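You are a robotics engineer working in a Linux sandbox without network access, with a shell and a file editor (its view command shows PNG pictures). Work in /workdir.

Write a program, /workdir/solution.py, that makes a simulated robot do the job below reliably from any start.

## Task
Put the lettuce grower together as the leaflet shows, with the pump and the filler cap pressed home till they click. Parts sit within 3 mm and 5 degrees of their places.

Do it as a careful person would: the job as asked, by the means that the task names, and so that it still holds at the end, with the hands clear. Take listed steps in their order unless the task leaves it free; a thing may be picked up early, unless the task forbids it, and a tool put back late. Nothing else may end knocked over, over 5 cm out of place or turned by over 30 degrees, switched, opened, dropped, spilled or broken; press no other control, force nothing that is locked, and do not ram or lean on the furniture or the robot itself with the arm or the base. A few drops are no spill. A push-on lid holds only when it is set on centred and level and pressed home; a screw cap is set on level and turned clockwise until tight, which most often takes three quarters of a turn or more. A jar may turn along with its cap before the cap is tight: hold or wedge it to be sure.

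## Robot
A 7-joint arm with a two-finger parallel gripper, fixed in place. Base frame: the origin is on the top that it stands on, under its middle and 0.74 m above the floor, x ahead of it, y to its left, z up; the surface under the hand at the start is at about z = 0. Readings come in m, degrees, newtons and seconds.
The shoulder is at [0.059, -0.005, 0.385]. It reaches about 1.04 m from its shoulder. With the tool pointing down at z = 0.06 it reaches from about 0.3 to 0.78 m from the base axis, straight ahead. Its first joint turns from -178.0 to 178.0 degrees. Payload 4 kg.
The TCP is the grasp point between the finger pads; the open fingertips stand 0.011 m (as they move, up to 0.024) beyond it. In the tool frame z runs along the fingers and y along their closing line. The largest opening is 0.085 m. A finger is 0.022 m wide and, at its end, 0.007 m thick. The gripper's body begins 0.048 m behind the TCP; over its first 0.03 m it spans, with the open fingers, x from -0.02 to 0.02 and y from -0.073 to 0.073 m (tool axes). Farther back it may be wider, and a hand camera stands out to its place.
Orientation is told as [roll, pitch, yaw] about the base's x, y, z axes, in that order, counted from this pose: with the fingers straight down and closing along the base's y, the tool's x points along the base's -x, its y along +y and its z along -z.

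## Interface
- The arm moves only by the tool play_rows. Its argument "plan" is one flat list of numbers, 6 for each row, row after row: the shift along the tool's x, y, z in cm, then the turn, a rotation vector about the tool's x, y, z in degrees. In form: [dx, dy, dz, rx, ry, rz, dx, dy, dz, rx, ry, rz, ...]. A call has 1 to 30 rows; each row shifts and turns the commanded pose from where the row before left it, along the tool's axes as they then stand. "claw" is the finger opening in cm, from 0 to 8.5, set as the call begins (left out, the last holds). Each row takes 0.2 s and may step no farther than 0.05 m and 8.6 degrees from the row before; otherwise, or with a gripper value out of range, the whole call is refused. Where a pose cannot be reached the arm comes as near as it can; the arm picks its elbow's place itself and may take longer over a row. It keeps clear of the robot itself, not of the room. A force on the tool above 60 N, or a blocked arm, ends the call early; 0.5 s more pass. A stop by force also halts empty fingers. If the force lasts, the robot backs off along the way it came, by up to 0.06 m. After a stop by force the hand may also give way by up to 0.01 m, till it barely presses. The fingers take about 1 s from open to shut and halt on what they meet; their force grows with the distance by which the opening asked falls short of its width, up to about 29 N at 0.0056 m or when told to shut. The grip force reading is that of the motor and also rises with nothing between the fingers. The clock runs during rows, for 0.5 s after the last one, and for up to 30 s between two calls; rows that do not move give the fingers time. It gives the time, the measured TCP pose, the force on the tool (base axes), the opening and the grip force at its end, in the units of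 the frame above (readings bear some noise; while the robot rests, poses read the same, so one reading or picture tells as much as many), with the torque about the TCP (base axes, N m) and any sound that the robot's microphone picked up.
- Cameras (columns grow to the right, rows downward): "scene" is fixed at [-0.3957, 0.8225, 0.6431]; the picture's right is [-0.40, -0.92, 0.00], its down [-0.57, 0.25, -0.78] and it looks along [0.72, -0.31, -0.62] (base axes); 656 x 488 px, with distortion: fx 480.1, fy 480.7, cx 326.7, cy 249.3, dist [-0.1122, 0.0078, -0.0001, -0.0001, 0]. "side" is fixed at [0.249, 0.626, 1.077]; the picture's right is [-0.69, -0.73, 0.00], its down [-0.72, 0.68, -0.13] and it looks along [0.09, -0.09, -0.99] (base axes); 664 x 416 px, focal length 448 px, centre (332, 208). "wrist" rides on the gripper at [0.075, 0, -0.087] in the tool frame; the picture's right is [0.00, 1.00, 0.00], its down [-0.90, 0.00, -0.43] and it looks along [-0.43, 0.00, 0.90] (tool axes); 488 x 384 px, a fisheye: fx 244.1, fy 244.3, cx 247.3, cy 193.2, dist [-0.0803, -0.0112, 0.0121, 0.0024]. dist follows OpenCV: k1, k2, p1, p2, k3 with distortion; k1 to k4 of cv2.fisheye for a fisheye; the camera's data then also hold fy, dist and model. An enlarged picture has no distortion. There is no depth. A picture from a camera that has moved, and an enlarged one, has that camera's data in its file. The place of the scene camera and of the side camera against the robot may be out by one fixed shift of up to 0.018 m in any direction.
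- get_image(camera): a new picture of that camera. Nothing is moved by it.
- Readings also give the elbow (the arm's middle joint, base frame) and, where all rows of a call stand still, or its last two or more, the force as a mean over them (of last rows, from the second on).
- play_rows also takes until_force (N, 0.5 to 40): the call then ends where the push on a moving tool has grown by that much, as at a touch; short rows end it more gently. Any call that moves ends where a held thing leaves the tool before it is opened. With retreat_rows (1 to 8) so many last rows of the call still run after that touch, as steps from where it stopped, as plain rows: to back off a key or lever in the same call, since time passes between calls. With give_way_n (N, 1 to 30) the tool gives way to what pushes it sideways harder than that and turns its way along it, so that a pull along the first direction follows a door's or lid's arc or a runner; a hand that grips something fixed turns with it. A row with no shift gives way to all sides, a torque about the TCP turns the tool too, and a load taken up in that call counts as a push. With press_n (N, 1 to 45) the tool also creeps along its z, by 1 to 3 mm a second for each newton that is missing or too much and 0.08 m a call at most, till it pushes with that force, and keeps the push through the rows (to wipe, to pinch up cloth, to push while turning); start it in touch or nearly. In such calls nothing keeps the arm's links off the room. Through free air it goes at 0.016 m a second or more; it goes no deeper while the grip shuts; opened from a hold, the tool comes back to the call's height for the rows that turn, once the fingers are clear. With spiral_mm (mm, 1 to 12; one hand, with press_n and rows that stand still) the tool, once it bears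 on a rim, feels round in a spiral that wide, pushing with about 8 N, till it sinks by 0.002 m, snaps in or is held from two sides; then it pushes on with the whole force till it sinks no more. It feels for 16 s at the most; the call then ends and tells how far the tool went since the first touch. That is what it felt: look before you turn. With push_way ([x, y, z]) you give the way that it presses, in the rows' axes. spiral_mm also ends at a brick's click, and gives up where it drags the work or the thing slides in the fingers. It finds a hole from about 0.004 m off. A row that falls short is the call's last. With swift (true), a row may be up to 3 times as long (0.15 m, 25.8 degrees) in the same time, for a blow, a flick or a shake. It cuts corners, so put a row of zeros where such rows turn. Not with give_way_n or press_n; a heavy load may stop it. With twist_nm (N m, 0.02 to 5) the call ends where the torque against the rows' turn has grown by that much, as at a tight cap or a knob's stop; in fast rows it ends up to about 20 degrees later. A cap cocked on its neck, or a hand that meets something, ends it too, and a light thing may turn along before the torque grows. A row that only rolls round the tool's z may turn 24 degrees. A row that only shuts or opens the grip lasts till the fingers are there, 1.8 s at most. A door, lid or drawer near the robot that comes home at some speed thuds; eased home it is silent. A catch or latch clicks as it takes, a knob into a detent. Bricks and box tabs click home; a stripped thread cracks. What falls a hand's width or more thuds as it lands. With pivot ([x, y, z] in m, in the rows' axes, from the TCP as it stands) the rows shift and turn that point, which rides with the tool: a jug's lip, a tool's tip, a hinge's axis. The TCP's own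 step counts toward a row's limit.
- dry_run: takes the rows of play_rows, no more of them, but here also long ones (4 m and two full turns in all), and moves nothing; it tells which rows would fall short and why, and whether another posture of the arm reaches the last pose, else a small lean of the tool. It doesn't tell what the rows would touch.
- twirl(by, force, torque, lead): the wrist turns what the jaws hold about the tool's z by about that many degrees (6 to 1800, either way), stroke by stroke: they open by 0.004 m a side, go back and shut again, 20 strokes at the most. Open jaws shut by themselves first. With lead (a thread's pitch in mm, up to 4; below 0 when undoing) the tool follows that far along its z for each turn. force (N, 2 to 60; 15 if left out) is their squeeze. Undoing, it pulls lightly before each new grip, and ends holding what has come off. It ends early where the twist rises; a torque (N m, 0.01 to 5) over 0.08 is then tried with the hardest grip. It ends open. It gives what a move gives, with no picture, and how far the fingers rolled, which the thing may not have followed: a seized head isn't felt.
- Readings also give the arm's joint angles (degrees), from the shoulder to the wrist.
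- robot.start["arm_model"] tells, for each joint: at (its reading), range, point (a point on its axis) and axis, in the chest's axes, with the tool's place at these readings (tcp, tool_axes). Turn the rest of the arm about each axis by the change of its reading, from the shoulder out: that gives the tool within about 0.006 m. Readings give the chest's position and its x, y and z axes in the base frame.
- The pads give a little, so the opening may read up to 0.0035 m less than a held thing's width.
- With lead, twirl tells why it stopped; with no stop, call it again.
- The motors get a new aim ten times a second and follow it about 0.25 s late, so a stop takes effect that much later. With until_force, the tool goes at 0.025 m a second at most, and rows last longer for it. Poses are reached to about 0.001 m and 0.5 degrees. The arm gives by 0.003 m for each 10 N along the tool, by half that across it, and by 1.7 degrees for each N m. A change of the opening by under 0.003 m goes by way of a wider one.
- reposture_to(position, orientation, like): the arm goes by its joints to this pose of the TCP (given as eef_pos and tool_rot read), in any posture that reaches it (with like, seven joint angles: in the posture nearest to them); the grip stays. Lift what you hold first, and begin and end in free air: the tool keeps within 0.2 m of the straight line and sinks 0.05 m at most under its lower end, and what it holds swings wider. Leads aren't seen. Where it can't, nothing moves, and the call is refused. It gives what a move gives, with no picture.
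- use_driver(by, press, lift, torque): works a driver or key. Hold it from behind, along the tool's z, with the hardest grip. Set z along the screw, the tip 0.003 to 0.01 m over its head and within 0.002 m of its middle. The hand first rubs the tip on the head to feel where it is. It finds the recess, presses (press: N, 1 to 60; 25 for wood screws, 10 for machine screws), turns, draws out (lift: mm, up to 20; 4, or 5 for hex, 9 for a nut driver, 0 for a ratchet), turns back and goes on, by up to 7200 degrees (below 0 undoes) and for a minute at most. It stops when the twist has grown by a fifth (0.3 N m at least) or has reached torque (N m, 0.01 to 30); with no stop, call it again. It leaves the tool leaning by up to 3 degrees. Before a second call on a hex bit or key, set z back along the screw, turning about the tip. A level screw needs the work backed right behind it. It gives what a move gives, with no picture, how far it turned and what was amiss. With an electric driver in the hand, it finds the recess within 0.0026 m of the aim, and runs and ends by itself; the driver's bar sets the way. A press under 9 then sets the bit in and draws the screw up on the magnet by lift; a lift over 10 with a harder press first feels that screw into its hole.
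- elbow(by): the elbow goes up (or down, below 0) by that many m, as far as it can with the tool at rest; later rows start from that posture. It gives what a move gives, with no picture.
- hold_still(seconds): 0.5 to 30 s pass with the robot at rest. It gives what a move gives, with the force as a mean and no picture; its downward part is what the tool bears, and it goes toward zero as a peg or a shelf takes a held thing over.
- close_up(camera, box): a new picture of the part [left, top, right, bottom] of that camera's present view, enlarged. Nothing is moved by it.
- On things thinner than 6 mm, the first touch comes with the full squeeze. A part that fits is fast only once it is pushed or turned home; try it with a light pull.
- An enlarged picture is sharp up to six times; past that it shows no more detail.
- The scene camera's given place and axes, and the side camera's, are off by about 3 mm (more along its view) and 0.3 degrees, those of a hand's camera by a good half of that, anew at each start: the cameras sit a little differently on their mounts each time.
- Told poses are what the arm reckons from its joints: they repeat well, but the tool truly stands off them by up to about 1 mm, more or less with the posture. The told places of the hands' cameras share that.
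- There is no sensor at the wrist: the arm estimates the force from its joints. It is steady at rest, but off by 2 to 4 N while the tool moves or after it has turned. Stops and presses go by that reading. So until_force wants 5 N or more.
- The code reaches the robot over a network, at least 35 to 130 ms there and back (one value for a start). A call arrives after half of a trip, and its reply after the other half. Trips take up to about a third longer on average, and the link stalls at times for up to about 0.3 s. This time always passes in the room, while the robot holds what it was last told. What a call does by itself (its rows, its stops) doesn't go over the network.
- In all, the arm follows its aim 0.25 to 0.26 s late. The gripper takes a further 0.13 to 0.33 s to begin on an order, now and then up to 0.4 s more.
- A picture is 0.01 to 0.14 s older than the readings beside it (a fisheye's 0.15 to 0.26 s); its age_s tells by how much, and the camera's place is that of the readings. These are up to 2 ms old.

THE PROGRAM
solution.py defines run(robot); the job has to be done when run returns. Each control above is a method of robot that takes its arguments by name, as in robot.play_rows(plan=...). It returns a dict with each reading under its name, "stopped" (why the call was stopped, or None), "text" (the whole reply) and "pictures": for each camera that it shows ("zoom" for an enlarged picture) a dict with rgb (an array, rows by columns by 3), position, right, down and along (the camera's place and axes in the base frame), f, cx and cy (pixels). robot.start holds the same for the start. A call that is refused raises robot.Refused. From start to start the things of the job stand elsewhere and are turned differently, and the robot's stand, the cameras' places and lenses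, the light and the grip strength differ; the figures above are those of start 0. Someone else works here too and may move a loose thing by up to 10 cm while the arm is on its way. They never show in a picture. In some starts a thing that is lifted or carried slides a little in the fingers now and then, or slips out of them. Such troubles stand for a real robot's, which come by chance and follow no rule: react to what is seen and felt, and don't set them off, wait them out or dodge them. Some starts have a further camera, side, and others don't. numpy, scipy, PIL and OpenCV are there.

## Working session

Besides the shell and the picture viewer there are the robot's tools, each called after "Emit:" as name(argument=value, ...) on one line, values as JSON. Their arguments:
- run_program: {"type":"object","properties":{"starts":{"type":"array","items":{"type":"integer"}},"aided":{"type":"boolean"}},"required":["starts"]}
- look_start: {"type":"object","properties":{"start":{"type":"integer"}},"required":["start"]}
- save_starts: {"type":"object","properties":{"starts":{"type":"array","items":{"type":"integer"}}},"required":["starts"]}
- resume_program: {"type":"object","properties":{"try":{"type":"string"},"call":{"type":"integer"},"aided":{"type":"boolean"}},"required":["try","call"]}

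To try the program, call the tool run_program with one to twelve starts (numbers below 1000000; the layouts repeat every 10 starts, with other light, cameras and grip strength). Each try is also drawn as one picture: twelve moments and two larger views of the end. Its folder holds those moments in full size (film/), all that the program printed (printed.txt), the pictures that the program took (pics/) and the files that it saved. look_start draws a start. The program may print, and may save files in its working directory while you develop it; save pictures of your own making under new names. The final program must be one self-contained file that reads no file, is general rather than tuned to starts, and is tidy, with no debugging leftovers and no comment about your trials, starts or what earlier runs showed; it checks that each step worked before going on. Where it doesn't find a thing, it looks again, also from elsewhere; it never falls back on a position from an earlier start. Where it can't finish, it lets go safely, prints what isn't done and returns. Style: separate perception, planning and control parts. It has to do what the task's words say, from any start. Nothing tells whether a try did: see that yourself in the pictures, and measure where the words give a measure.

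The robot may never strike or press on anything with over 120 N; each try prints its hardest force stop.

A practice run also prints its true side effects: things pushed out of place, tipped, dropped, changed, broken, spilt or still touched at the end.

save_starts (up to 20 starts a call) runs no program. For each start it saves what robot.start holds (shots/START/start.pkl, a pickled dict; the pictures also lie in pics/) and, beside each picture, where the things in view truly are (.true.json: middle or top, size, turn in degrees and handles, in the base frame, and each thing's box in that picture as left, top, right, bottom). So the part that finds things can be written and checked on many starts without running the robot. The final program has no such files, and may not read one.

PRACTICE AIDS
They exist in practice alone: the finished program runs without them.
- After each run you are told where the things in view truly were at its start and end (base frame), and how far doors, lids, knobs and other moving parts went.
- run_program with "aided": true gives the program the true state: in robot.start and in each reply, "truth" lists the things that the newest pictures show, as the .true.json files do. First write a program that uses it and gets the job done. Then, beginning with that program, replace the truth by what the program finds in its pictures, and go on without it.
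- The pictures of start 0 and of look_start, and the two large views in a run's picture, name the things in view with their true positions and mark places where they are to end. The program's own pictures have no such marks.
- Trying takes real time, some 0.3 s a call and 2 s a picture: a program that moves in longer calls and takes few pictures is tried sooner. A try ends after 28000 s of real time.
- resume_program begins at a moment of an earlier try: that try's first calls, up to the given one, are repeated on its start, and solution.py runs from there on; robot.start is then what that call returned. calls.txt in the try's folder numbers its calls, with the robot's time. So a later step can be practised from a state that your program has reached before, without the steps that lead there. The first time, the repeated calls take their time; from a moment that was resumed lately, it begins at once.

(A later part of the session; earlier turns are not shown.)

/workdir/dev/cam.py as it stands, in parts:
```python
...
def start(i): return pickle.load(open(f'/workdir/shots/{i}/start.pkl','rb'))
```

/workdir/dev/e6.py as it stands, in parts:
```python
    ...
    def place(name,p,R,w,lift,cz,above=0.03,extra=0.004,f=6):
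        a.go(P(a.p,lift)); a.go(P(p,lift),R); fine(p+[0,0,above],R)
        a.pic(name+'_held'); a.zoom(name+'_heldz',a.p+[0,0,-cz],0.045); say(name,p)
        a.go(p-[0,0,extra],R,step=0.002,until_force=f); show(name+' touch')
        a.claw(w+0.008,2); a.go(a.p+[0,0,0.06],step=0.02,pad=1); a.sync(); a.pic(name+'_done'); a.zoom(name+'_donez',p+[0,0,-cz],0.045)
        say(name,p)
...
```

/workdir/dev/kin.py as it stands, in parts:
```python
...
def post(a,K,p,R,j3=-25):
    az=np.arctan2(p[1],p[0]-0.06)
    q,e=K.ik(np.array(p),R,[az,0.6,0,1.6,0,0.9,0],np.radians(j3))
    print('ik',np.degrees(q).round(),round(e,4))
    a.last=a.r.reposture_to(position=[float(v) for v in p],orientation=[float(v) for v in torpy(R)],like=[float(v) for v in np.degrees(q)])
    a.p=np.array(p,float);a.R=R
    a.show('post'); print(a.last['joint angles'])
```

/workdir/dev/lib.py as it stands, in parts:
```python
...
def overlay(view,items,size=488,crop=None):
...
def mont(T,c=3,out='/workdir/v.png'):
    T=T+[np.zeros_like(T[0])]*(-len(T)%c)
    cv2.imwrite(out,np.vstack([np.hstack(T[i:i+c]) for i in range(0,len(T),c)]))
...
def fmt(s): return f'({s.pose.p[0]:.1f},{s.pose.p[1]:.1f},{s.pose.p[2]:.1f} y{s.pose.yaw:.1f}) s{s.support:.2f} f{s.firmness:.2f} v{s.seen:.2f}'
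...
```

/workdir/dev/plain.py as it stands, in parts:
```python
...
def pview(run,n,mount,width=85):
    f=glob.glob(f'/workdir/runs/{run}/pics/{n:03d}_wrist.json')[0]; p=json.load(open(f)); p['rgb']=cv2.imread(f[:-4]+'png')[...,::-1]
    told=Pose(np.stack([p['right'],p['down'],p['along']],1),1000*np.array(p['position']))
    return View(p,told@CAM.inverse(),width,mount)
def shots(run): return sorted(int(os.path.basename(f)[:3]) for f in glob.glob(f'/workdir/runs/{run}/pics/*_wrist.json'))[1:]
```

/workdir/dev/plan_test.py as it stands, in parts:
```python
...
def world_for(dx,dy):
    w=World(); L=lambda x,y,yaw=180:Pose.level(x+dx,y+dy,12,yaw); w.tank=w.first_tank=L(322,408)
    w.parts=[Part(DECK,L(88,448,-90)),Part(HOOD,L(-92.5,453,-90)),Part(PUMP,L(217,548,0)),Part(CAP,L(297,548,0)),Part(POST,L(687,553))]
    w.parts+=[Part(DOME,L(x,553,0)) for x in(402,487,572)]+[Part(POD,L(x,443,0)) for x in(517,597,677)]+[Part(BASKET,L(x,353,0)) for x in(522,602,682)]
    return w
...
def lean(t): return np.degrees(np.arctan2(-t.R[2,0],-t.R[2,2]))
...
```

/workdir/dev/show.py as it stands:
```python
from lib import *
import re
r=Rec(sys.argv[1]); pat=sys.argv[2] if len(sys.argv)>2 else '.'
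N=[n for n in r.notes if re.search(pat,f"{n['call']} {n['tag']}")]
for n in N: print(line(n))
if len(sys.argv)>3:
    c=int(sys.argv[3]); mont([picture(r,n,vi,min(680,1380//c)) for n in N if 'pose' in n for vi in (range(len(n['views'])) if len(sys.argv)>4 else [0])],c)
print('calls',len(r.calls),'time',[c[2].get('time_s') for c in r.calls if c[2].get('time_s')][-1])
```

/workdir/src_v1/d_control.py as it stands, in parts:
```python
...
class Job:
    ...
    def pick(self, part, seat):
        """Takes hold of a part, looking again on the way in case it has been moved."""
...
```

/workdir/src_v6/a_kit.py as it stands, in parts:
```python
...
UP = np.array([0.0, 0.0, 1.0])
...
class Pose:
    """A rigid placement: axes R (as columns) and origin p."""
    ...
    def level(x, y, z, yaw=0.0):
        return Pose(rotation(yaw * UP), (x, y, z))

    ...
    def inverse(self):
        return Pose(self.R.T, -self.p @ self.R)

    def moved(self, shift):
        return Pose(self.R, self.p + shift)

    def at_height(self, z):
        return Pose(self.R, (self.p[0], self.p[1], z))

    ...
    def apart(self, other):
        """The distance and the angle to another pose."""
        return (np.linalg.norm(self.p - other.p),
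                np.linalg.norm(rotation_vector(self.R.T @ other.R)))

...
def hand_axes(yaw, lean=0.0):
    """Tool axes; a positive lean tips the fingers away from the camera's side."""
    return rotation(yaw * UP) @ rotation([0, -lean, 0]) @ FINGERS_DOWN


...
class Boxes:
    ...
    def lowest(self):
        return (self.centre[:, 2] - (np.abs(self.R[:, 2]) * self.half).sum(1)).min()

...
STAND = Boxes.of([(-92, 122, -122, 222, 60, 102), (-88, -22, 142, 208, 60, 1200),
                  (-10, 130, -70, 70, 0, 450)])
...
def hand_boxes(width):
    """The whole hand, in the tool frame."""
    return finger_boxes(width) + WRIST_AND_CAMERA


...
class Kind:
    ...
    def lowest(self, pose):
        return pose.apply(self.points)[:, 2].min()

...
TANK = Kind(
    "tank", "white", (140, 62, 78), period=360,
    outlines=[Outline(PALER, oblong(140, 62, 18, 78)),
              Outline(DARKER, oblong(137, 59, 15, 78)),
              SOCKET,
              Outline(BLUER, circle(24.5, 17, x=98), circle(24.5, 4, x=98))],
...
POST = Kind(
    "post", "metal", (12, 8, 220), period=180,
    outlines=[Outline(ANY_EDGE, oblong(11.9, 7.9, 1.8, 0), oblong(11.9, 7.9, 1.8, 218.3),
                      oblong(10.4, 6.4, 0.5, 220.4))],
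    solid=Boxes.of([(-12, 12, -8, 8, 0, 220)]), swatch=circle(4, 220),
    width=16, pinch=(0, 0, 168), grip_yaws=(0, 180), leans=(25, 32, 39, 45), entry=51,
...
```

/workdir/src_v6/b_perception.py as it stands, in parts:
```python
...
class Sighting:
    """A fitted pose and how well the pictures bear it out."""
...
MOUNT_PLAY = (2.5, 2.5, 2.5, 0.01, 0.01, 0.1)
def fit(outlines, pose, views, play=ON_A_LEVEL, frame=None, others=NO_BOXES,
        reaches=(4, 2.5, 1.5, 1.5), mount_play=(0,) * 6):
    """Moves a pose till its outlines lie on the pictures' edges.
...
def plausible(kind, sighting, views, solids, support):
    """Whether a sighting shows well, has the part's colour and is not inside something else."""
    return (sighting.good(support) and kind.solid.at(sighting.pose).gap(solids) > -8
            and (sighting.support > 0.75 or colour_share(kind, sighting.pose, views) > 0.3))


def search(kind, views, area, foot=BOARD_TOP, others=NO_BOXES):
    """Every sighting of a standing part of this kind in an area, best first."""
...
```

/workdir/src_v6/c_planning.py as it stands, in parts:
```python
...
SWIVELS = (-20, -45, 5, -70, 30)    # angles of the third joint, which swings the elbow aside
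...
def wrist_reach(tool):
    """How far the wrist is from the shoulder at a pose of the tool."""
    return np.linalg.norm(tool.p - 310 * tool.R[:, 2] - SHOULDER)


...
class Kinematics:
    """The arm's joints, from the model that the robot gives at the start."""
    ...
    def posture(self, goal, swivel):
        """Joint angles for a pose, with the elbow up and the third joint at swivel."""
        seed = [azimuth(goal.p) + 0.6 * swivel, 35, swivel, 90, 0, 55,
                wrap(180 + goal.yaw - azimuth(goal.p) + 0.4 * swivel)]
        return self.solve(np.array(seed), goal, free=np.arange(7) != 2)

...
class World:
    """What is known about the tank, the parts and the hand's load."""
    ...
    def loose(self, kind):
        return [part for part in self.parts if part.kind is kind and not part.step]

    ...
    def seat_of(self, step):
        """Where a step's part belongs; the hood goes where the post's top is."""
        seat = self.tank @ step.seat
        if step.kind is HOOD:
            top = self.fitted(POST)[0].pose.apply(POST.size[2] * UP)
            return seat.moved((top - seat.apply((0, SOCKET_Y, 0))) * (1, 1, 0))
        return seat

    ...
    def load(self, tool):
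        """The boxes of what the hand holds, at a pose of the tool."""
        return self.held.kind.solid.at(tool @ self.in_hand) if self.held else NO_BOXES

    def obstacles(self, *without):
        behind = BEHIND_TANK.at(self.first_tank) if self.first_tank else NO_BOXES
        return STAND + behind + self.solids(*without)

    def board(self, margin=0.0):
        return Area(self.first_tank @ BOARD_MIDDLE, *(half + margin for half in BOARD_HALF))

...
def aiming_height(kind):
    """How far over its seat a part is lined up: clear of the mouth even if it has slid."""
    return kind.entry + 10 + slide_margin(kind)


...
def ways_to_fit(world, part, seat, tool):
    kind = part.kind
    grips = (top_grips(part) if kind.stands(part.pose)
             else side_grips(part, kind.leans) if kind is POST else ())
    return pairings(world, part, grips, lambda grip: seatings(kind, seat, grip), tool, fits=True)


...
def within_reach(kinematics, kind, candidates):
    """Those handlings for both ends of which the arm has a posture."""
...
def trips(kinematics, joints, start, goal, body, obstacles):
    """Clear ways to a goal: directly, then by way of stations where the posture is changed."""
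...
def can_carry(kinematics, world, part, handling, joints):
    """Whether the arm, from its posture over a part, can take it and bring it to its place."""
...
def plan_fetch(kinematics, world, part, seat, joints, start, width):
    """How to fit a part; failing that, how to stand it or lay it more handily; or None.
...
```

```bash
cd /workdir; sed -n 1,420p src/c_planning.py
```

```text
# =============================================================================
# Planning
# =============================================================================

class Mishap(Exception):
    """A step did not go as planned and has to be tried again."""


class Blocked(Mishap):
    """The hand met something where nothing was known to be."""


SHOULDER = np.array([60.0, 0.0, 385.0])
JOINT_COMFORT = np.array([(-165, 165), (-115, 115), (-120, 120), (24, 141),
                          (-160, 160), (-110, 110), (-162, 162)])
SWIVELS = (-20, -45, 5, -70, 30)    # angles of the third joint, which swings the elbow aside
CRUISE_HEIGHT = 350.0
CROSSING_HEIGHT = 100.0             # nothing that the hand carries crosses the board lower than this

# Spots in the board's frame from over which the camera sees the whole board, and the table round it.
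BOARD_SIGHTS = ((-340, 85), (-290, -125), (-10, -45), (270, -15))
TABLE_SIGHTS = ((-480, 0), (-300, 230), (-150, -170), (0, 200), (150, -170), (440, -100))


def azimuth(point):
    return bearing(point - SHOULDER)


def radius(point):
    return np.linalg.norm(point[:2] - SHOULDER[:2])


def wrist_reach(tool):
    """How far the wrist is from the shoulder at a pose of the tool."""
    return np.linalg.norm(tool.p - 310 * tool.R[:, 2] - SHOULDER)


def polar(angle, distance, z):
    return np.array([SHOULDER[0] + distance * np.cos(np.radians(angle)),
                     SHOULDER[1] + distance * np.sin(np.radians(angle)), z])


def steps_between(start, goal):
    """Evenly spaced poses after start, up to goal."""
    shift, turn = goal.p - start.p, rotation_vector(start.R.T @ goal.R)
    count = int(np.ceil(max(np.linalg.norm(shift) / 30, np.linalg.norm(turn) / 10)))
    return [Pose(start.R @ rotation(turn * i / count), start.p + shift * i / count)
            for i in range(1, count + 1)]


class Kinematics:
    """The arm's joints, from the model that the robot gives at the start."""

    def __init__(self, start):
        model = start["arm_model"]
        chest = Pose(np.transpose(start["chest axes"]), 1000 * np.array(start["chest position"]))
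        self.home = np.array(model["at"])
        self.points = chest.apply(1000 * np.array(model["point"]))
        self.axes = unit(np.array(model["axis"]) @ chest.R.T)
        self.tool = chest @ Pose(Rotation.from_matrix(np.transpose(model["tool_axes"])).as_matrix(),
                                 1000 * np.array(model["tcp"]))
        self.berth = 128.0      # how far the links keep from the head on top of the mast

    def forward(self, joints):
        """The tool's pose and each joint's point and axis."""
        R, p, points, axes = np.eye(3), np.zeros(3), [], []
        for point, axis, turn in zip(self.points, self.axes,
                                     rotation(self.axes * (joints - self.home)[:, None])):
            points.append(R @ point + p)
            axes.append(R @ axis)
            R, p = R @ turn, p + R @ (point - turn @ point)
        return Pose(R, p) @ self.tool, np.array(points), np.array(axes)

    def solve(self, joints, goal, free=np.ones(7), least_leeway=0.0):
        """The joint angles at a pose, reached by the least motion; None if they are a strain."""
        if wrist_reach(goal) > 730:
            return None
        for _ in range(30):
            tool, points, axes = self.forward(joints)
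            error = np.append(goal.p - tool.p, 300 * np.radians(rotation_vector(goal.R @ tool.R.T)))
            if np.linalg.norm(error) < 1.5:
                easy = ((joints > JOINT_COMFORT[:, 0]) & (joints < JOINT_COMFORT[:, 1])).all()
                return joints if easy and self.leeway(joints) > least_leeway else None
            jacobian = np.vstack([np.cross(axes, tool.p - points).T, 300 * axes.T]) * free
            step = jacobian.T @ np.linalg.solve(jacobian @ jacobian.T + 30 * np.eye(6), error)
            joints = wrap(joints + np.degrees(step) * min(1, 0.4 / np.abs(step).max()))
        return None

    def leeway(self, joints):
        """How much nearer the links may come to the mast and its head; below 0 if they are too near."""
        points = self.forward(joints)[1]
        links = np.vstack([np.linspace(points[a], points[b], 12) for a, b in ((1, 3), (3, 5), (5, 6))])
        off_mast = np.linalg.norm(links[:, :2] - MAST_AXIS, axis=1).min() - MAST_RADIUS
        off_head = np.linalg.norm(links - np.clip(links, *MAST_HEAD), axis=1).min()
        return min(off_mast - 72, off_head - self.berth)

    def posture(self, goal, swivel):
        """Joint angles for a pose, with the elbow up and the third joint at swivel."""
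        seed = [azimuth(goal.p) + 0.6 * swivel, 35, swivel, 90, 0, 55,
                wrap(180 + goal.yaw - azimuth(goal.p) + 0.4 * swivel)]
        return self.solve(np.array(seed), goal, free=np.arange(7) != 2)

    def track(self, joints, poses):
        """The joint angles after a way through the poses; None if the arm cannot follow it."""
        least = min(0, self.leeway(joints) - 2)
        for pose in itertools.chain(*map(steps_between, poses, poses[1:])):
            previous, joints = joints, self.solve(joints, pose, least_leeway=least)
            if joints is None or np.abs(joints - previous).max() > 22:
                return None
        return joints


@dataclass(eq=False)
class Part:
    """A part of the kit and where it was last seen."""
    kind: Kind
    pose: Pose
    step: "Step" = None     # the step that it has been fitted in
    clicked: bool = False


@dataclass(eq=False)
class Step:
    """A step of the leaflet: a kind of part and its seat in the tank's frame."""
    kind: Kind
    seat: Pose


def leaflet_steps():
    steps = [(PUMP, (98, 0, 8)), (DECK, (0, 0, 70)), (CAP, (105, 0, 82))]
    for kind, z in ((BASKET, 42), (POD, 46), (DOME, 85)):
        steps += [(kind, (x, 0, z)) for x in HOLES]
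    steps += [(POST, (0, SOCKET_Y, 20)), (HOOD, (0, 0, 219))]
    return [Step(kind, Pose(p=place)) for kind, place in steps]


class World:
    """What is known about the tank, the parts and the hand's load."""

    def __init__(self):
        self.tank = None
        self.first_tank = None      # where the tank stood at first, which tells where the board is
        self.steps = leaflet_steps()
        self.parts = []
        self.surveyed = False
        self.trail = []             # spots at which to look first for a lost part
        self.held = None            # the part in the fingers
        self.in_hand = None         # its pose in the tool frame

    def loose(self, kind):
        return [part for part in self.parts if part.kind is kind and not part.step]

    def fitted(self, kind=None):
        return [part for part in self.parts if part.step and kind in (None, part.kind)]

    def missing(self, kind):
        return KIT[kind] - sum(part.kind is kind for part in self.parts)

    def knows(self, kind, pose):
        """Whether a known part of this kind's colour is where a part at this pose would be."""
        return any(np.linalg.norm(part.pose.apply(part.kind.middle) - pose.apply(kind.middle)) < 22
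                   for part in self.parts if part.kind.colour == kind.colour)

    def lose(self, part, spot=None):
        """Forgets a part, which may be anywhere from its last pose to a spot where it was missed."""
        start = part.pose.p
        way = np.zeros(3) if spot is None else spot - start
        aside = self.tank.R @ (40, 60, 0)
        self.trail = [(start + 0.3 * way - aside) * (1, 1, 0), (start + 0.8 * way + aside) * (1, 1, 0)]
        self.parts.remove(part)

    def next_part(self, kind):
        """The loose part to take next: one that has fallen, else the one nearest to the tank."""
        return min(self.loose(kind), key=lambda part: (
            part.pose.tilt < 5 and part.pose.p[2] < BOARD_TOP + 5, part.pose.apart(self.tank)[0]))

    def in_the_way(self, part, seat):
        """The other loose parts that are close to a part's seat or to the part, the closest first."""
        zone = part.kind.solid.at(seat) + part.kind.solid.at(part.pose)
        gaps = {other: other.kind.solid.at(other.pose).gap(zone, 100)
                for other in self.parts if other is not part and not other.step}
        return sorted((other for other in gaps if gaps[other] < 100), key=gaps.get)

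    def without(self, parts):
        """The world as it would be if these parts were gone."""
        rest = copy.copy(self)
        rest.parts = [part for part in self.parts if part not in parts]
        return rest

    def open_steps(self):
        return [step for step in self.steps if all(part.step is not step for part in self.parts)]

    def seat_of(self, step):
        """Where a step's part belongs; the hood goes where the post's top is."""
        seat = self.tank @ step.seat
        if step.kind is HOOD:
            top = self.fitted(POST)[0].pose.apply(POST.size[2] * UP)
            return seat.moved((top - seat.apply((0, SOCKET_Y, 0))) * (1, 1, 0))
        return seat

    def move_tank(self, pose):
        for part in self.fitted():
            part.pose = pose @ self.tank.inverse() @ part.pose
        self.tank = pose

    def solids(self, *without):
        """The boxes of the tank and of every part but the one in hand and those named."""
        boxes = TANK.solid.at(self.tank) if self.tank else NO_BOXES
        for part in self.parts:
            if part not in (self.held, *without):
                boxes += part.kind.solid.at(part.pose)
        return boxes

    def load(self, tool):
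        """The boxes of what the hand holds, at a pose of the tool."""
        return self.held.kind.solid.at(tool @ self.in_hand) if self.held else NO_BOXES

    def obstacles(self, *without):
        behind = BEHIND_TANK.at(self.first_tank) if self.first_tank else NO_BOXES
        return STAND + behind + self.solids(*without)

    def board(self, margin=0.0):
        return Area(self.first_tank @ BOARD_MIDDLE, *(half + margin for half in BOARD_HALF))

    def on_board(self, spots):
        return self.board().frame.apply([(*spot, 0) for spot in spots])

    def floors(self):
        """The levels on which a part may come to rest, from the top down."""
        board = self.board()
        floors = [Area(self.tank.moved((82 if self.fitted(DECK) else 4) * UP), *TANK.size[:2]), board,
                  Area(board.frame.at_height(0), board.half_x + 200, board.half_y + 50)]
        if len(self.fitted(DOME)) == KIT[DOME]:
            floors.insert(0, Area(self.tank @ Pose(p=(np.mean(HOLES), 0, 123)), 95, 24))
        return floors

    def free_spots(self, part):
        """A few spots on the board, well apart, that have room round them and are easy to reach."""
        obstacles = self.obstacles(part) + DECK.solid.at(self.tank @ Pose(p=50 * UP))
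        board = self.board(margin=-60)
        column = Boxes.of([(-25, 25, -25, 25, 0, 120)])

        def cost(spot):
            room = column.at(board.frame.moved(spot - board.frame.p)).gap(obstacles, 110)
            return 0.2 * abs(radius(spot) - 500) - room

        spots = []
        for spot in sorted(Map(board, BOARD_TOP, cell=38).points.reshape(-1, 3), key=cost):
            if all(np.linalg.norm(spot - other) > 90 for other in spots):
                spots.append(spot)
        return spots[:4]


@dataclass(eq=False)
class Grip:
    pose: Pose              # the tool in the part's frame
    width: float            # the part's width between the fingers
    cost: float = 0.0
    spare: float = 24.0     # how much wider the fingers come down

    @property
    def opening(self):
        return min(MAX_OPENING, self.width + self.spare)


@dataclass(eq=False)
class Handling:
    """How a part is to be taken and set down."""
    grip: Grip
    pick: Pose              # the tool where it takes the part
    place: Pose             # the tool where it leaves it
    fits: bool              # whether it goes into its seat, or only to where it can be taken anew

    @property
    def rest(self):
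        return self.place @ self.grip.pose.inverse()


SPINS = np.arange(-180, 180, 15)
RELEASE = 8.0               # how far the fingers open to let a part go


def hover_height(kind):
    return 75 if kind is POST else 60


def aiming_height(kind):
    """How far over its seat a part is lined up: clear of the mouth even if it has slid."""
    return kind.entry + 10 + slide_margin(kind)


def slide_margin(kind):
    return 25 if kind.period else 7


def laden_hand(kind, in_hand, width):
    """The hand with a part in it, and the room that the part takes if it slides."""
    sunk = in_hand @ Pose(p=-(slide_margin(kind) - 7) * UP)
    return hand_boxes(width) + kind.solid.at(in_hand) + kind.solid.at(sunk)


def top_grips(part):
    """Grips by which a standing part can be fitted."""
    kind = part.kind
    for lean, yaw in itertools.product(kind.leans, kind.grip_yaws or SPINS - part.pose.yaw):
        axes = hand_axes(yaw, lean)
        corner = 0 if kind is POST else 7 * abs(np.sin(np.radians(lean)))
        pinch = np.array(kind.pinch) + (4 + corner) * UP
        yield Grip(Pose(axes, pinch - (fingertip(kind.width) - 4) * axes[:, 2]), kind.width,
                   cost=0.25 * abs(lean - kind.leans[0]))


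def moving_grips(part):
    """Grips on the hood's bar or the ends of the deck's handle, by which to lay it elsewhere."""
    for (pinch, yaw, width), flip, lean in itertools.product(part.kind.holds, (0, 180),
                                                             (0, 15, -15, 30, -30)):
        axes = hand_axes(yaw + flip, lean)
        yield Grip(Pose(axes, pinch - (fingertip(width) - 4) * axes[:, 2]), width,
                   cost=4 + abs(lean) / 10)


def side_grips(part, leans=range(-180, 180, 10)):
    """Grips across a round part or the post, however it stands or lies."""
    kind = part.kind
    for yaw in SPINS[::6] if kind.period else SPINS:
        width = np.ptp(kind.points @ hand_axes(yaw)[:, 1])
        for lean, waist, depth in itertools.product(leans, kind.waists,
                                                    (7, 2, -3) if kind.period else (7,)):
            axes = hand_axes(yaw, lean)
            pose = Pose(axes, waist * UP - (fingertip(width) - depth) * axes[:, 2])
            yield Grip(pose, width, cost=30 * abs(part.pose.R[2] @ axes[:, 1]) - depth / 2)


def lifting_grips(part):
    """More grips on a lying part, across it or from end to end, by which to lay it elsewhere."""
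    kind, length = part.kind, np.ptp(part.kind.points[:, 2])
    for grip in side_grips(part):
        for shift in (0, length / 2 - kind.waists[0], length / 4 - kind.waists[0]):
            if shift == 0 or kind is not POST:
                yield Grip(grip.pose.moved(shift * UP), grip.width, grip.cost + abs(shift) / 5)
    for spin, roll in itertools.product(SPINS, (-90, 90)) if length < MAX_OPENING - 10 else ():
        axes = rotation(spin * UP) @ rotation([roll, 0, 0])
        yield Grip(Pose(axes, length / 2 * UP - (fingertip(length) - 7) * axes[:, 2]), length, cost=6)


def spun(pose, grip, yaws):
    """A part's pose, spun about its own axis so that the grip has each of these yaws in it."""
    return [pose @ Pose.level(0, 0, 0, yaw - grip.yaw) for yaw in yaws]


def seatings(kind, seat, grip):
    """The poses of a part in its seat that look the same but lead to other poses of the tool."""
    if kind.period:
        return [seat @ Pose.level(0, 0, 0, turn) for turn in np.arange(0, 360, kind.period)]
    return spun(seat, grip, SPINS)


def room_for(kind, pose, grip, spare, obstacles):
    """The least clearance of the hand as it comes down to a part and shuts; below 0 if it has none."""
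    tool, floor = pose @ grip.pose, kind.lowest(pose)
    if abs(tool.R[2, 1]) > (0.3 if kind.lying else 0.8) or tool.tilt < 117:
        return -np.inf
    if (finger_boxes(grip.width).at(tool).lowest() < floor + 1
            or WRIST_AND_CAMERA.at(tool).lowest() < floor + 12):
        return -np.inf
    opening = min(MAX_OPENING, grip.width + spare)
    hand = hand_boxes(opening)
    swept = Boxes.of([(-11, 11, side * grip.width / 2, side * opening / 2, -15, fingertip(grip.width))
                      for side in (-1, 1)])
    return min(swept.at(tool).gap(obstacles, 8),
               *(hand.at(tool.moved(rise * UP)).gap(obstacles, 8) for rise in (0, 30, 70)))


def pose_key(pose):
    return *(pose.p.round() + 0), *(pose.R.round(2) + 0).flat


def pairings(world, part, grips, goals, tool, fits=False):
    """Handlings by these grips to any of their goals that have room at both ends, the best first."""
    kind, obstacles = part.kind, world.obstacles(part) + BOARD.at(world.first_tank)
    options, rooms = [], {}
    for grip in grips:
        pick = part.pose @ grip.pose
        pick_room = room_for(kind, part.pose, grip, grip.spare, obstacles)
        if -20 < pick_room <= -1:
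            grip = replace(grip, cost=grip.cost + 8, spare=10)
            pick_room = room_for(kind, part.pose, grip, grip.spare, obstacles)
        for goal in goals(grip.pose) if pick_room > -1 else ():
            place = goal @ grip.pose
            key = pose_key(place)
            if key not in rooms:
                rooms[key] = room_for(kind, goal, grip, RELEASE, obstacles)
            if rooms[key] > -1:
                cost = (grip.cost + (8 - pick_room) ** 2 / 3 - rooms[key]
                        + 0.08 * abs(wrap(place.yaw - pick.yaw))
                        + 0.03 * abs(wrap(pick.yaw - tool.yaw))
                        + (0.06 * abs(wrap(place.yaw - world.tank.yaw - 180)) if fits
                           else 0.1 * (180 - min(pick.tilt, place.tilt))))
                options.append((cost, Handling(grip, pick, place, fits)))
    return [handling for _, handling in sorted(options, key=lambda option: option[0])]


def rests(world, part, tilt):
    """Poses at a given tilt in which a part can be left on the board with room round it."""
    kind, obstacles = part.kind, world.obstacles(part)
    poses = [kind.resting(tipped(world.tank.yaw + heading, tilt), spot)
             for spot in world.free_spots(part) for heading in SPINS[::2]]
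    return [pose for pose in poses if kind.solid.at(pose).gap(obstacles) > 15]


def parking_places(world, tool, width):
    """Poses on the board at which the hand can leave what it holds, the least turn first."""
    part, grip = world.held, Grip(world.in_hand.inverse(), width)
    obstacles = world.obstacles() + BOARD.at(world.first_tank)
    return sorted((pose for pose in rests(world, part, 0)
                   if room_for(part.kind, pose, grip, RELEASE, obstacles) > -1),
                  key=lambda pose: tool.apart(pose @ grip.pose)[1])
```

```bash
cd /workdir/dev; cat > t_post49.py <<'EOF'
from plain import *
run=sys.argv[1]
N=shots(run)[:10]; print(N)
mount=np.zeros(6)
V=[pview(run,n,mount) for n in N]
tank=Pose.level(372,258,12,180) if int(run.split('start')[1])%10 not in (0,2,9) else Pose.level(322,408,12,180)
cal=V[6:10]; s=Sighting(tank)
for reaches in ((12, 9), (9, 6), (6, 4), (4, 2.5), (2.5, 1.5, 1.5)):
    s=fit(TANK.outlines,s.pose,cal,reaches=reaches,mount_play=MOUNT_PLAY); mount+=s.mount
print('tank',fmt(s),mount)
w=World(); w.tank=w.first_tank=s.pose
tour=V[2:6]
F=search(POST,tour,w.board(margin=40),others=STAND)
for f in F[:3]: print('post',fmt(f),plausible(POST,f,tour,w.obstacles(),0.25))
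if len(sys.argv)>2: mont([overlay(v,[(POST.outlines,F[0].pose)],488) for v in tour],2)
EOF
python3 t_post49.py 065_start49151 v; for r in 057_start30127 065_start41143 065_start42144 065_start43145 065_start44146 065_start45147 065_start46148 065_start51153 065_start52154; do echo $r; python3 t_post49.py $r | grep post | head -1; done; grep -n "def upright_bar_candidates" -A32 ../src/b_perception.py; sed -n 420,576p ../src/c_planning.py; grep -n "^POST" -A8 ../src/a_kit.py
```

```text
[1, 4, 6, 9, 11, 14, 17, 19, 22, 24]
tank (372.0,258.5,12.0 y180.0) s0.93 f0.88 v0.99 [ 4.4 -2.4 -4.2  0.   0.   0. ]
post (737.1,403.3,12.0 y-0.6) s0.72 f0.69 v0.78 True
post (651.7,211.7,12.0 y138.0) s0.48 f0.34 v0.71 True
post (724.7,293.5,12.0 y40.4) s0.40 f0.31 v0.94 True
057_start30127
post (736.7,399.3,12.0 y168.2) s0.69 f0.56 v0.78 True
065_start41143
post (736.9,402.3,12.0 y1.7) s0.72 f0.64 v0.77 True
065_start42144
post (737.2,403.8,12.0 y-0.1) s0.59 f0.53 v0.76 True
065_start43145
post (736.8,403.4,12.0 y0.3) s0.73 f0.70 v0.76 True
065_start44146
post (736.9,404.0,12.0 y-1.3) s0.70 f0.69 v0.77 True
065_start45147
post (737.4,402.4,12.0 y0.7) s0.70 f0.65 v0.76 True
065_start46148
post (736.9,403.1,12.0 y0.6) s0.73 f0.65 v0.77 True
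065_start51153
post (737.4,402.4,12.0 y0.9) s0.71 f0.68 v0.78 True
065_start52154
post (736.5,402.0,12.0 y-0.1) s0.71 f0.69 v0.78 True
398:def upright_bar_candidates(kind, views, area, foot, others):
399-    """Rough poses at which the post may stand."""
400-    plane = Map(area, foot, cell=4)
401-    score = np.concatenate([bar_score(views, feet, UP[None], others)
402-                            for feet in np.array_split(plane.points.reshape(-1, 3), 12)])
403-    score = score.reshape(plane.points.shape[:2]).astype(np.float32)
404-    poses = [Pose.level(*plane.points[cell], yaw)
405-             for cell in plane.peaks(score, 20, 8, least=0.25) for yaw in (0, 45, 90, 135)]
406-    # Its sides hardly tell how far off it is, so the best poses are also slid till its top fits.
407-    return poses + [locate(kind, pose, views, span=44, turn=0, others=others).pose for pose in poses[:8]]
408-
409-
410-def shifted(image, step):
411-    return cv2.warpAffine(image, np.hstack([np.eye(2), step[:, None]]), image.shape[1::-1])
412-
413-
414-def bar_lines(view, area, others):
415-    """Level poses on the board along whose x axes a picture shows a bar, or a bar in front of them."""
416-    plane = Map(area, BOARD_TOP, cell=3)
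417-    picture = cv2.GaussianBlur(view.sample(view.log, plane.points), (0, 0), 0.7)
418-    slopes = np.stack([cv2.Sobel(picture, -1, *order, scale=0.25) for order in ((1, 0), (0, 1))], -1)
419-    bare = cv2.erode(plane.seen_in(view, others).astype(np.float32), np.ones((5, 5)))
420-    yaws, scores = np.arange(0, 180, 4), []
421-    for yaw in yaws:
422-        along, across = rotation(yaw * UP)[:2, :2].T.astype(np.float32)
423-        edges = bare * np.tanh((edge_strength(slopes @ across, ANY_EDGE)
424-                                - 2 * edge_strength(slopes @ along, ANY_EDGE)).clip(0) / 0.06)
425-        for step in (1, 3, 9):
426-            edges = (shifted(edges, -step * along) + edges + shifted(edges, step * along)) / 3
427-        scores.append(np.max([np.minimum(shifted(edges, half * across), shifted(edges, -half * across))
428-                              for half in (3, 4, 5, 6)], axis=0))
429-    turns = area.frame.yaw + yaws[np.argmax(scores, 0)]
430-    return [Pose.level(*plane.points[cell], turns[cell])

def ways_to_fit(world, part, seat, tool):
    kind = part.kind
    grips = (top_grips(part) if kind.stands(part.pose)
             else side_grips(part, kind.leans) if kind is POST else ())
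    return pairings(world, part, grips, lambda grip: seatings(kind, seat, grip), tool, fits=True)


def ways_to_stand(world, part, tool):
    kind = part.kind
    if kind is POST:
        return []
    poses = rests(world, part, 0)
    if kind.period:
        return pairings(world, part, [*top_grips(part), *moving_grips(part)], lambda grip: poses, tool)
    return pairings(world, part, top_grips(part) if kind.stands(part.pose) else side_grips(part),
                    lambda grip: [spun(pose, grip, [0])[0] for pose in poses], tool)


def ways_to_lay(world, part, tool):
    kind = part.kind
    if kind.stands(part.pose) or not kind.lying:
        return []
    poses = rests(world, part, kind.lying)
    if not kind.has_heading(part.pose):
        return pairings(world, part, side_grips(part),
                        lambda grip: [goal for pose in poses for goal in spun(pose, grip, (0, 180))],
                        tool)
    spin = Pose.level(0, 0, 0, bearing(part.pose.R[2] * (-1, 1, 1)))
    poses = [pose @ spin for pose in poses]
    return pairings(world, part, lifting_grips(part), lambda grip: poses, tool)


def within_reach(kinematics, kind, candidates):
    """Those handlings for both ends of which the arm has a posture."""
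    verdicts = {}

    def reachable(pose, top):
        key = pose_key(pose)
        if key not in verdicts:
            postures = (kinematics.posture(pose.at_height(top), swivel) for swivel in SWIVELS)
            verdicts[key] = any(joints is not None and kinematics.solve(joints, pose) is not None
                                for joints in postures)
        return verdicts[key]

    for handling in candidates:
        ends = handling.pick, handling.place
        hang = max(end.p[2] - kind.lowest(end @ handling.grip.pose.inverse()) for end in ends)
        top = max(150 + hang, handling.place.p[2] + aiming_height(kind) + 8)
        if all(reachable(end, top) for end in ends):
            yield handling


def arc(start, goal, turn):
    """Poses from start to goal on a curve round the robot, with the tool turning by turn."""
    sweep_angle = wrap(azimuth(goal.p) - azimuth(start.p))
    rest = rotation_vector(start.R.T @ rotation(-turn * UP) @ goal.R)
    count = int(max(1, np.linalg.norm(goal.p - start.p) / 25, abs(turn) / 8, np.linalg.norm(rest) / 6))
    return [Pose(rotation(t * turn * UP) @ start.R @ rotation(t * rest),
                 polar(azimuth(start.p) + t * sweep_angle,
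                       (1 - t) * radius(start.p) + t * radius(goal.p),
                       (1 - t) * start.p[2] + t * goal.p[2]))
            for t in np.linspace(0, 1, count + 1)]


def way_out(start, body, obstacles):
    """The poses that take a body, if need be, from under something to where it can rise."""
    above = obstacles.centre[:, 2] - obstacles.half[:, 2] > body.at(start).lowest() + 25
    roofs = Boxes(obstacles.R[above], obstacles.centre[above], obstacles.half[above])

    def headroom(pose):
        return min(body.at(pose.moved(rise * UP)).gap(roofs, 12) for rise in range(15, 121, 15))

    if headroom(start) > min(3, body.at(start).gap(roofs, 12) - 1):
        return [start]
    lifted = start.moved(8 * UP)
    for distance, angle in itertools.product(range(20, 161, 15), range(0, 360, 30)):
        way = rotation(angle * UP)[:, 0]
        if headroom(lifted.moved(distance * way)) >= 10 and all(
                body.at(lifted.moved(step * way)).gap(obstacles, 12) > 2
                for step in range(10, distance + 1, 10)):
            return [start, lifted, lifted.moved(distance * way)]
    return [start]


def crossing(start, goal, turn, heights, body, obstacles):
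    """The lowest clear curve from over start to over goal; None if there is none."""
    for z in heights:
        poses = arc(start.at_height(max(z, start.p[2])), goal.at_height(max(z, goal.p[2])), turn)
        if all(body.at(pose).lowest() > CROSSING_HEIGHT and body.at(pose).gap(obstacles, 15) >= 12
               for pose in poses):
            return poses
    return None


@dataclass
class Trip:
    """The legs of a path and, if the posture has to change first, where and to what."""
    legs: list
    end_joints: np.ndarray
    station: Pose = None
    station_joints: np.ndarray = None


def plan_route(kinematics, joints, start, goal, body, obstacles):
    """A trip up, across and down that the arm can follow from its posture; or None."""
    exits = way_out(start, body, obstacles)
    sweep_angle = wrap(azimuth(goal.p) - azimuth(start.p))
    turn = wrap(joints[6] + goal.yaw - start.yaw - sweep_angle) - joints[6] + sweep_angle
    for floor in sorted({goal.p[2], min(start.p[2], goal.p[2])}, reverse=True):
        poses = crossing(exits[-1], goal, turn, np.arange(floor, 520, 12), body, obstacles)
        end_joints = poses and kinematics.track(joints, [*exits, *poses, goal])
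        if end_joints is not None:
            return Trip([[pose] for pose in exits[1:]] + [poses[:1], poses[1:], [goal]], end_joints)
    return None


def station_near(goal, reach):
    """A pose high over everything, at a given reach, on the way to or from a goal."""
    return Pose(goal.R, polar(azimuth(goal.p), reach, max(CRUISE_HEIGHT, goal.p[2])))


def trips(kinematics, joints, start, goal, body, obstacles):
    """Clear ways to a goal: directly, then by way of stations where the posture is changed."""
    direct = plan_route(kinematics, joints, start, goal, body, obstacles)
    if direct:
        yield direct
    for reach, swivel in itertools.product((np.clip(radius(goal.p), 380, 560), 470), SWIVELS):
        station = station_near(goal, reach)
        posture = kinematics.posture(station, swivel)
        trip = posture is not None and plan_route(kinematics, posture, station, goal, body, obstacles)
        if trip:
            yield Trip(trip.legs, trip.end_joints, station, posture)


def can_carry(kinematics, world, part, handling, joints):
    """Whether the arm, from its posture over a part, can take it and bring it to its place."""
    kind, pick, place = part.kind, handling.pick, handling.place
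    over_place = place.moved(aiming_height(kind) * UP)
    joints = kinematics.track(joints, [pick.moved(hover_height(kind) * UP), pick])
    carry = joints is not None and plan_route(
        kinematics, joints, pick, over_place,
        laden_hand(kind, handling.grip.pose.inverse(), handling.grip.width), world.obstacles(part))
    return bool(carry) and kinematics.track(carry.end_joints, [over_place, place]) is not None


def first_doable(kinematics, world, part, candidates, joints, start, width):
    """The first of the handlings that the arm can go through, with a trip to it; or None."""
    for handling in itertools.islice(candidates, 16):
        hover = handling.pick.moved(hover_height(part.kind) * UP)
        body = hand_boxes(max(width, handling.grip.opening))
        for trip in trips(kinematics, joints, start, hover, body, world.obstacles()):
            if can_carry(kinematics, world, part, handling, trip.end_joints):
                return handling, trip
    return None


328:POST = Kind(
329-    "post", "metal", (12, 8, 220), period=180,
330-    outlines=[Outline(ANY_EDGE, oblong(11.9, 7.9, 1.8, 0), oblong(11.9, 7.9, 1.8, 218.3),
331-                      oblong(10.4, 6.4, 0.5, 220.4))],
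332-    solid=Boxes.of([(-12, 12, -8, 8, 0, 220)]), swatch=circle(4, 220),
333-    width=16, pinch=(0, 0, 168), grip_yaws=(0, 180), leans=(25, 32, 39, 45), entry=51,
334-    lying=90, waists=(172,))
335-PUMP = Kind(
336-    "pump", "blue", (20, 20, 36),
```

Emit:
save_starts(starts=[49151,30127])

```text
shots/49151: start.pkl, pics/000_scene.true.json, pics/000_wrist.true.json, pics/000_side.true.json
shots/30127: start.pkl, pics/000_scene.true.json, pics/000_wrist.true.json, pics/000_side.true.json
```

```bash
cd /workdir/dev; cat plan_test.py | head -50; python3 show.py 048_start72 'post|mishap' | cut -c1-170
```

```text
from lib import *
def world_for(dx,dy):
    w=World(); L=lambda x,y,yaw=180:Pose.level(x+dx,y+dy,12,yaw); w.tank=w.first_tank=L(322,408)
    w.parts=[Part(DECK,L(88,448,-90)),Part(HOOD,L(-92.5,453,-90)),Part(PUMP,L(217,548,0)),Part(CAP,L(297,548,0)),Part(POST,L(687,553))]
    w.parts+=[Part(DOME,L(x,553,0)) for x in(402,487,572)]+[Part(POD,L(x,443,0)) for x in(517,597,677)]+[Part(BASKET,L(x,353,0)) for x in(522,602,682)]
    return w
K=Kinematics(pickle.load(open('/workdir/shots/0/start.pkl','rb')))
def lean(t): return np.degrees(np.arctan2(-t.R[2,0],-t.R[2,2]))
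def play(w,part,seat,J,tool):
    kind=part.kind; t=time.time()
    plan=plan_fetch(K,w,part,seat,J,tool,50)
    if not plan: raise Mishap("none")
    h,trip=plan
    pick,place=h.pick,h.place; J1=K.track(trip.end_joints,[trip.legs[-1][-1],pick]); over=place.moved(aiming_height(kind)*UP)
    c=plan_route(K,J1,pick,over,laden_hand(kind,h.grip.pose.inverse(),h.grip.width),w.obstacles(part)); J2=K.track(c.end_joints,[over,place])
    part.pose=place@h.grip.pose.inverse(); tool=place.moved(hover_height(kind)*UP)
    return h,K.track(J2,[place,tool]),tool,f"[yaw {pick.yaw:4.0f}>{place.yaw:4.0f} lean {lean(pick):3.0f}>{lean(place):3.0f} {'st' if trip.station else '  '} to {part.pose.p.round()} t{part.pose.tilt:.0f} {time.time()-t:.1f}s]"
if __name__=='__main__':
  for off in((0,0),(50,-150)):
    w=world_for(*off); tool=Pose(hand_axes(-10),(322+off[0],408+off[1],215)); J=K.posture(tool,-40)
    for step in leaflet_steps():
        part=min(w.loose(step.kind),key=lambda p:p.pose.apart(w.tank)[0])
        h,J,tool,txt=play(w,part,w.tank@step.seat,J,tool); part.step=step; print(f'{step.kind.name:10s}',txt)
  10 survey post       s0.71 f0.53 v0.77 err [-3.   0.7  0. ] y1.4 tilt 0.0/0
  18 survey post       s0.59 f0.42 v0.71 err [30.5  0.2  0. ] y-6.6 tilt 0.0/0
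 264 mishap: no grip on the post is free and within reach
 278 guess post        s0.66 f0.41 v0.90 err [ 0.1 -0.  -0. ] y-3.5 tilt 0.0/0
 282 found post        s0.70 f0.55 v0.86 err [ 0.1  0.6 -0. ] y-0.4 tilt 0.0/0
 291 refind post       s0.79 f0.72 v0.54 err [-0.8  0.2 -0. ] y-0.3 tilt 0.0/0
 297 between post      s0.73 f0.78 v1.00 err [-0.8  0.3 -0. ] y-0.3 tilt 0.0/0
 302 rough post        s0.95 f0.55 v0.78 err [-1.6 -0.4 -2.5] y0.2 tilt 1.2/0 d [ 1.4  0.  -2.1]
 303 firm post         s0.91 f0.73 v0.55 err [-2.3 -0.4 -0.4] y0.2 tilt 0.6/0 d [-1.6  0.1  0. ]
 303 held post         s0.94 f0.87 v0.54 err [-1.2 -0.4 -0.2] y0.2 tilt 1.6/0 d [ 2.5 -0.1  0.2]
 316 verify post       s0.89 f0.65 v0.45 err [ 0.4  0.4 -0.1] y-0.4 tilt 0.5/0 d [ 1.9 -0.2 -0.1]
calls 337 time 571.7
```

```bash
cd /workdir/dev; cat > t_postplan.py <<'EOF'
from plan_test import *
import plan_test
from multiprocessing import Pool
def setup(K):
    w=world_for(50,-150)
    for step in w.steps[:12]:
        p=min(w.loose(step.kind),key=lambda p:p.pose.apart(w.tank)[0]); p.pose=w.tank@step.seat; p.step=step
    return w
def one(a):
    st,dx,dy,yaw=a
    K=Kinematics(pickle.load(open(f'/workdir/shots/{st}/start.pkl','rb')))
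    w=setup(K); post=w.loose(POST)[0]; post.pose=Pose.level(737+dx,403+dy,12,yaw)
    tool=Pose(hand_axes(0),(330,258,195)); J=K.posture(tool,-40); t=time.time()
    plan=plan_fetch(K,w,post,w.seat_of(w.steps[12]),J,tool,56)
    return a,(f'{lean(plan[0].pick):.0f}/{plan[0].pick.yaw:.0f}{"s" if plan[1].station else ""}' if plan else '-----'),time.time()-t
if __name__=='__main__':
    A=[(49151,dx,dy,yaw) for dx,dy in((0,0),(3,0),(6,3),(12,6),(25,12),(-10,0)) for yaw in(-20,-12,-6,-0.6,3,6,12,20)]
    with Pool(os.cpu_count()) as P: R=P.map(one,A)
    for i in range(0,len(R),8): print(R[i][0][1:3],[r[1] for r in R[i:i+8]],round(max(r[2] for r in R[i:i+8]),1))
EOF
nproc; time python3 t_postplan.py
```

```text
2
(0, 0) ['-----', '-----', '-----', '25/-1s', '25/3', '25/6', '25/12', '25/20'] 5.7
(3, 0) ['-----', '-----', '-----', '25/-1s', '25/3', '25/6', '25/12', '25/20'] 2.7
(6, 3) ['-----', '-----', '-----', '-----', '25/3s', '25/6', '25/12', '25/20'] 4.9
(12, 6) ['-----', '-----', '-----', '-----', '-----', '-----', '25/12', '25/20'] 4.7
(25, 12) ['-----', '-----', '-----', '-----', '-----', '-----', '-----', '-----'] 4.4
(-10, 0) ['-----', '-----', '25/-6s', '25/-1', '25/3', '25/6', '25/12', '25/20'] 3.1
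real	0m54.007s
user	1m27.487s
sys	0m0.141s
```

```bash
cd /workdir/dev; cat > t_postwhy.py <<'EOF'
from t_postplan import *
K=Kinematics(pickle.load(open('/workdir/shots/49151/start.pkl','rb')))
for dx,dy,yaw in((0,0,-0.6),(0,0,-6)):
    w=setup(K); post=w.loose(POST)[0]; post.pose=Pose.level(737+dx,403+dy,12,yaw); seat=w.seat_of(w.steps[12])
    tool=Pose(hand_axes(0),(330,258,195)); J=K.posture(tool,-40)
    print('post',dx,dy,yaw)
    for h in ways_to_fit(w,post,seat,tool):
        ends=h.pick,h.place
        hang=max(e.p[2]-POST.lowest(e@h.grip.pose.inverse()) for e in ends); top=max(150+hang,h.place.p[2]+aiming_height(POST)+8)
        ok=[[K.posture(e.at_height(top),s) is not None for s in SWIVELS] for e in ends]
        reach=bool(list(within_reach(K,POST,[h])))
        hover=h.pick.moved(75*UP); T=list(trips(K,J,tool,hover,hand_boxes(56),w.obstacles())) if reach else []
        print(f' lean {lean(h.pick):4.0f} yaw {h.pick.yaw:5.0f}>{h.place.yaw:5.0f} top {top:.0f} wr {wrist_reach(h.pick):.0f}/{wrist_reach(h.pick.at_height(top)):.0f}',np.array(ok).sum(1),reach,[(int(can_carry(K,w,post,h,t.end_joints))) for t in T], T[0].end_joints.round() if T else '')
EOF
python3 t_postwhy.py; python3 -c "
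import pickle;d=pickle.load(open('/workdir/shots/49151/start.pkl','rb'));print(d['arm_model']['range'])"; grep -n "def hand_axes" -A8 ../src/a_kit.py; grep -n "BEHIND_TANK" -A3 ../src/a_kit.py
```

```text
post 0 0 -0.6
 lean   25 yaw    -1>   -0 top 340 wr 680/713 [5 5] True [0, 1, 0, 1, 0, 0, 1, 0, 1, 0, 0] [ 29.  62. -31.  38.  47.  68. 128.]
 lean   32 yaw    -1>   -0 top 339 wr 650/680 [5 5] False [] 
 lean   39 yaw    -1>   -0 top 337 wr 623/650 [5 5] False [] 
 lean   45 yaw    -1>   -0 top 336 wr 602/625 [5 3] False [] 
 lean   25 yaw   179>  180 top 340 wr 915/940 [0 5] False [] 
 lean   32 yaw   179>  180 top 339 wr 945/966 [0 5] False [] 
 lean   39 yaw   179>  180 top 337 wr 973/990 [0 5] False [] 
 lean   25 yaw   179>   -0 top 340 wr 915/940 [0 5] False [] 
 lean   45 yaw   179>  180 top 336 wr 995/1009 [0 4] False [] 
 lean   32 yaw   179>   -0 top 339 wr 945/966 [0 5] False [] 
 lean   39 yaw   179>   -0 top 337 wr 973/990 [0 5] False [] 
 lean   45 yaw   179>   -0 top 336 wr 995/1009 [0 3] False [] 
 lean   25 yaw    -1>  180 top 340 wr 680/713 [5 5] True [0, 1, 0, 1, 0, 1, 1, 0, 1, 0, 1] [ 29.  62. -31.  38.  47.  68. 128.]
 lean   32 yaw    -1>  180 top 339 wr 650/680 [5 5] True [0, 0, 0, 0, 0, 0, 0, 0, 0, 0] [ 29.  57. -27.  51.  53.  58. 117.]
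 lean   39 yaw    -1>  180 top 337 wr 623/650 [5 5] True [0, 0, 0, 0, 0, 0, 0, 0, 0, 0] [ 31.  54. -22.  61.  61.  50. 105.]
 lean   45 yaw    -1>  180 top 336 wr 602/625 [5 4] True [0, 0, 0, 0, 0, 0, 0, 0, 0, 0] [ 34.  53. -17.  68.  69.  45.  93.]
post 0 0 -6
 lean   25 yaw    -6>   -0 top 340 wr 688/721 [1 5] True [0, 0, 0, 0, 0, 0, 0, 0, 0, 0, 0] [ 31.  64. -29.  34.  46.  72. 124.]
 lean   32 yaw    -6>   -0 top 339 wr 661/691 [5 5] False [] 
 lean   39 yaw    -6>   -0 top 337 wr 636/663 [5 5] False [] 
 lean   45 yaw    -6>   -0 top 336 wr 618/640 [5 3] False [] 
 lean   25 yaw   174>  180 top 340 wr 909/934 [0 5] False [] 
 lean   32 yaw   174>  180 top 339 wr 937/959 [0 5] False [] 
 lean   25 yaw   174>   -0 top 340 wr 909/934 [0 5] False [] 
 lean   39 yaw   174>  180 top 337 wr 964/981 [0 5] False [] 
 lean   32 yaw   174>   -0 top 339 wr 937/959 [0 5] False [] 
 lean   45 yaw   174>  180 top 336 wr 985/999 [0 4] False [] 
 lean   39 yaw   174>   -0 top 337 wr 964/981 [0 5] False [] 
 lean   45 yaw   174>   -0 top 336 wr 985/999 [0 3] False [] 
 lean   25 yaw    -6>  180 top 340 wr 688/721 [1 5] True [0, 0, 0, 0, 0, 0, 0, 0, 0, 0, 0] [ 31.  64. -29.  34.  46.  72. 124.]
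 lean   32 yaw    -6>  180 top 339 wr 661/691 [5 5] True [0, 0, 0, 0, 0, 0, 0, 0, 0, 0] [ 31.  59. -25.  47.  52.  62. 113.]
 lean   39 yaw    -6>  180 top 337 wr 636/663 [5 5] True [0, 0, 0, 0, 0, 0, 0, 0, 0, 0] [ 33.  56. -21.  57.  59.  55. 102.]
 lean   45 yaw    -6>  180 top 336 wr 618/640 [5 4] True [0, 0, 0, 0, 0, 0, 0, 0, 0, 0] [ 36.  55. -16.  64.  67.  50.  91.]
[[-175.0, 175.0], [-126.0, 126.0], [-175.0, 175.0], [2.0, 145.0], [-175.0, 175.0], [-117.0, 117.0], [-175.0, 175.0]]
94:def hand_axes(yaw, lean=0.0):
95-    """Tool axes; a positive lean tips the fingers away from the camera's side."""
96-    return rotation(yaw * UP) @ rotation([0, -lean, 0]) @ FINGERS_DOWN
97-
98-
99-def tipped(heading, tilt):
100-    """The axes of a part whose top is tipped towards a heading."""
101-    return rotation(heading * UP) @ rotation([0, tilt, 0])
102-
383:BEHIND_TANK = Boxes.of([(-450, 450, 107, 121, -12, 27), (-400, 400, 140, 450, -12, 50),
384-                        (-400, 400, 185, 450, -12, 140), (-400, 400, 225, 450, -12, 262)])
385-
```

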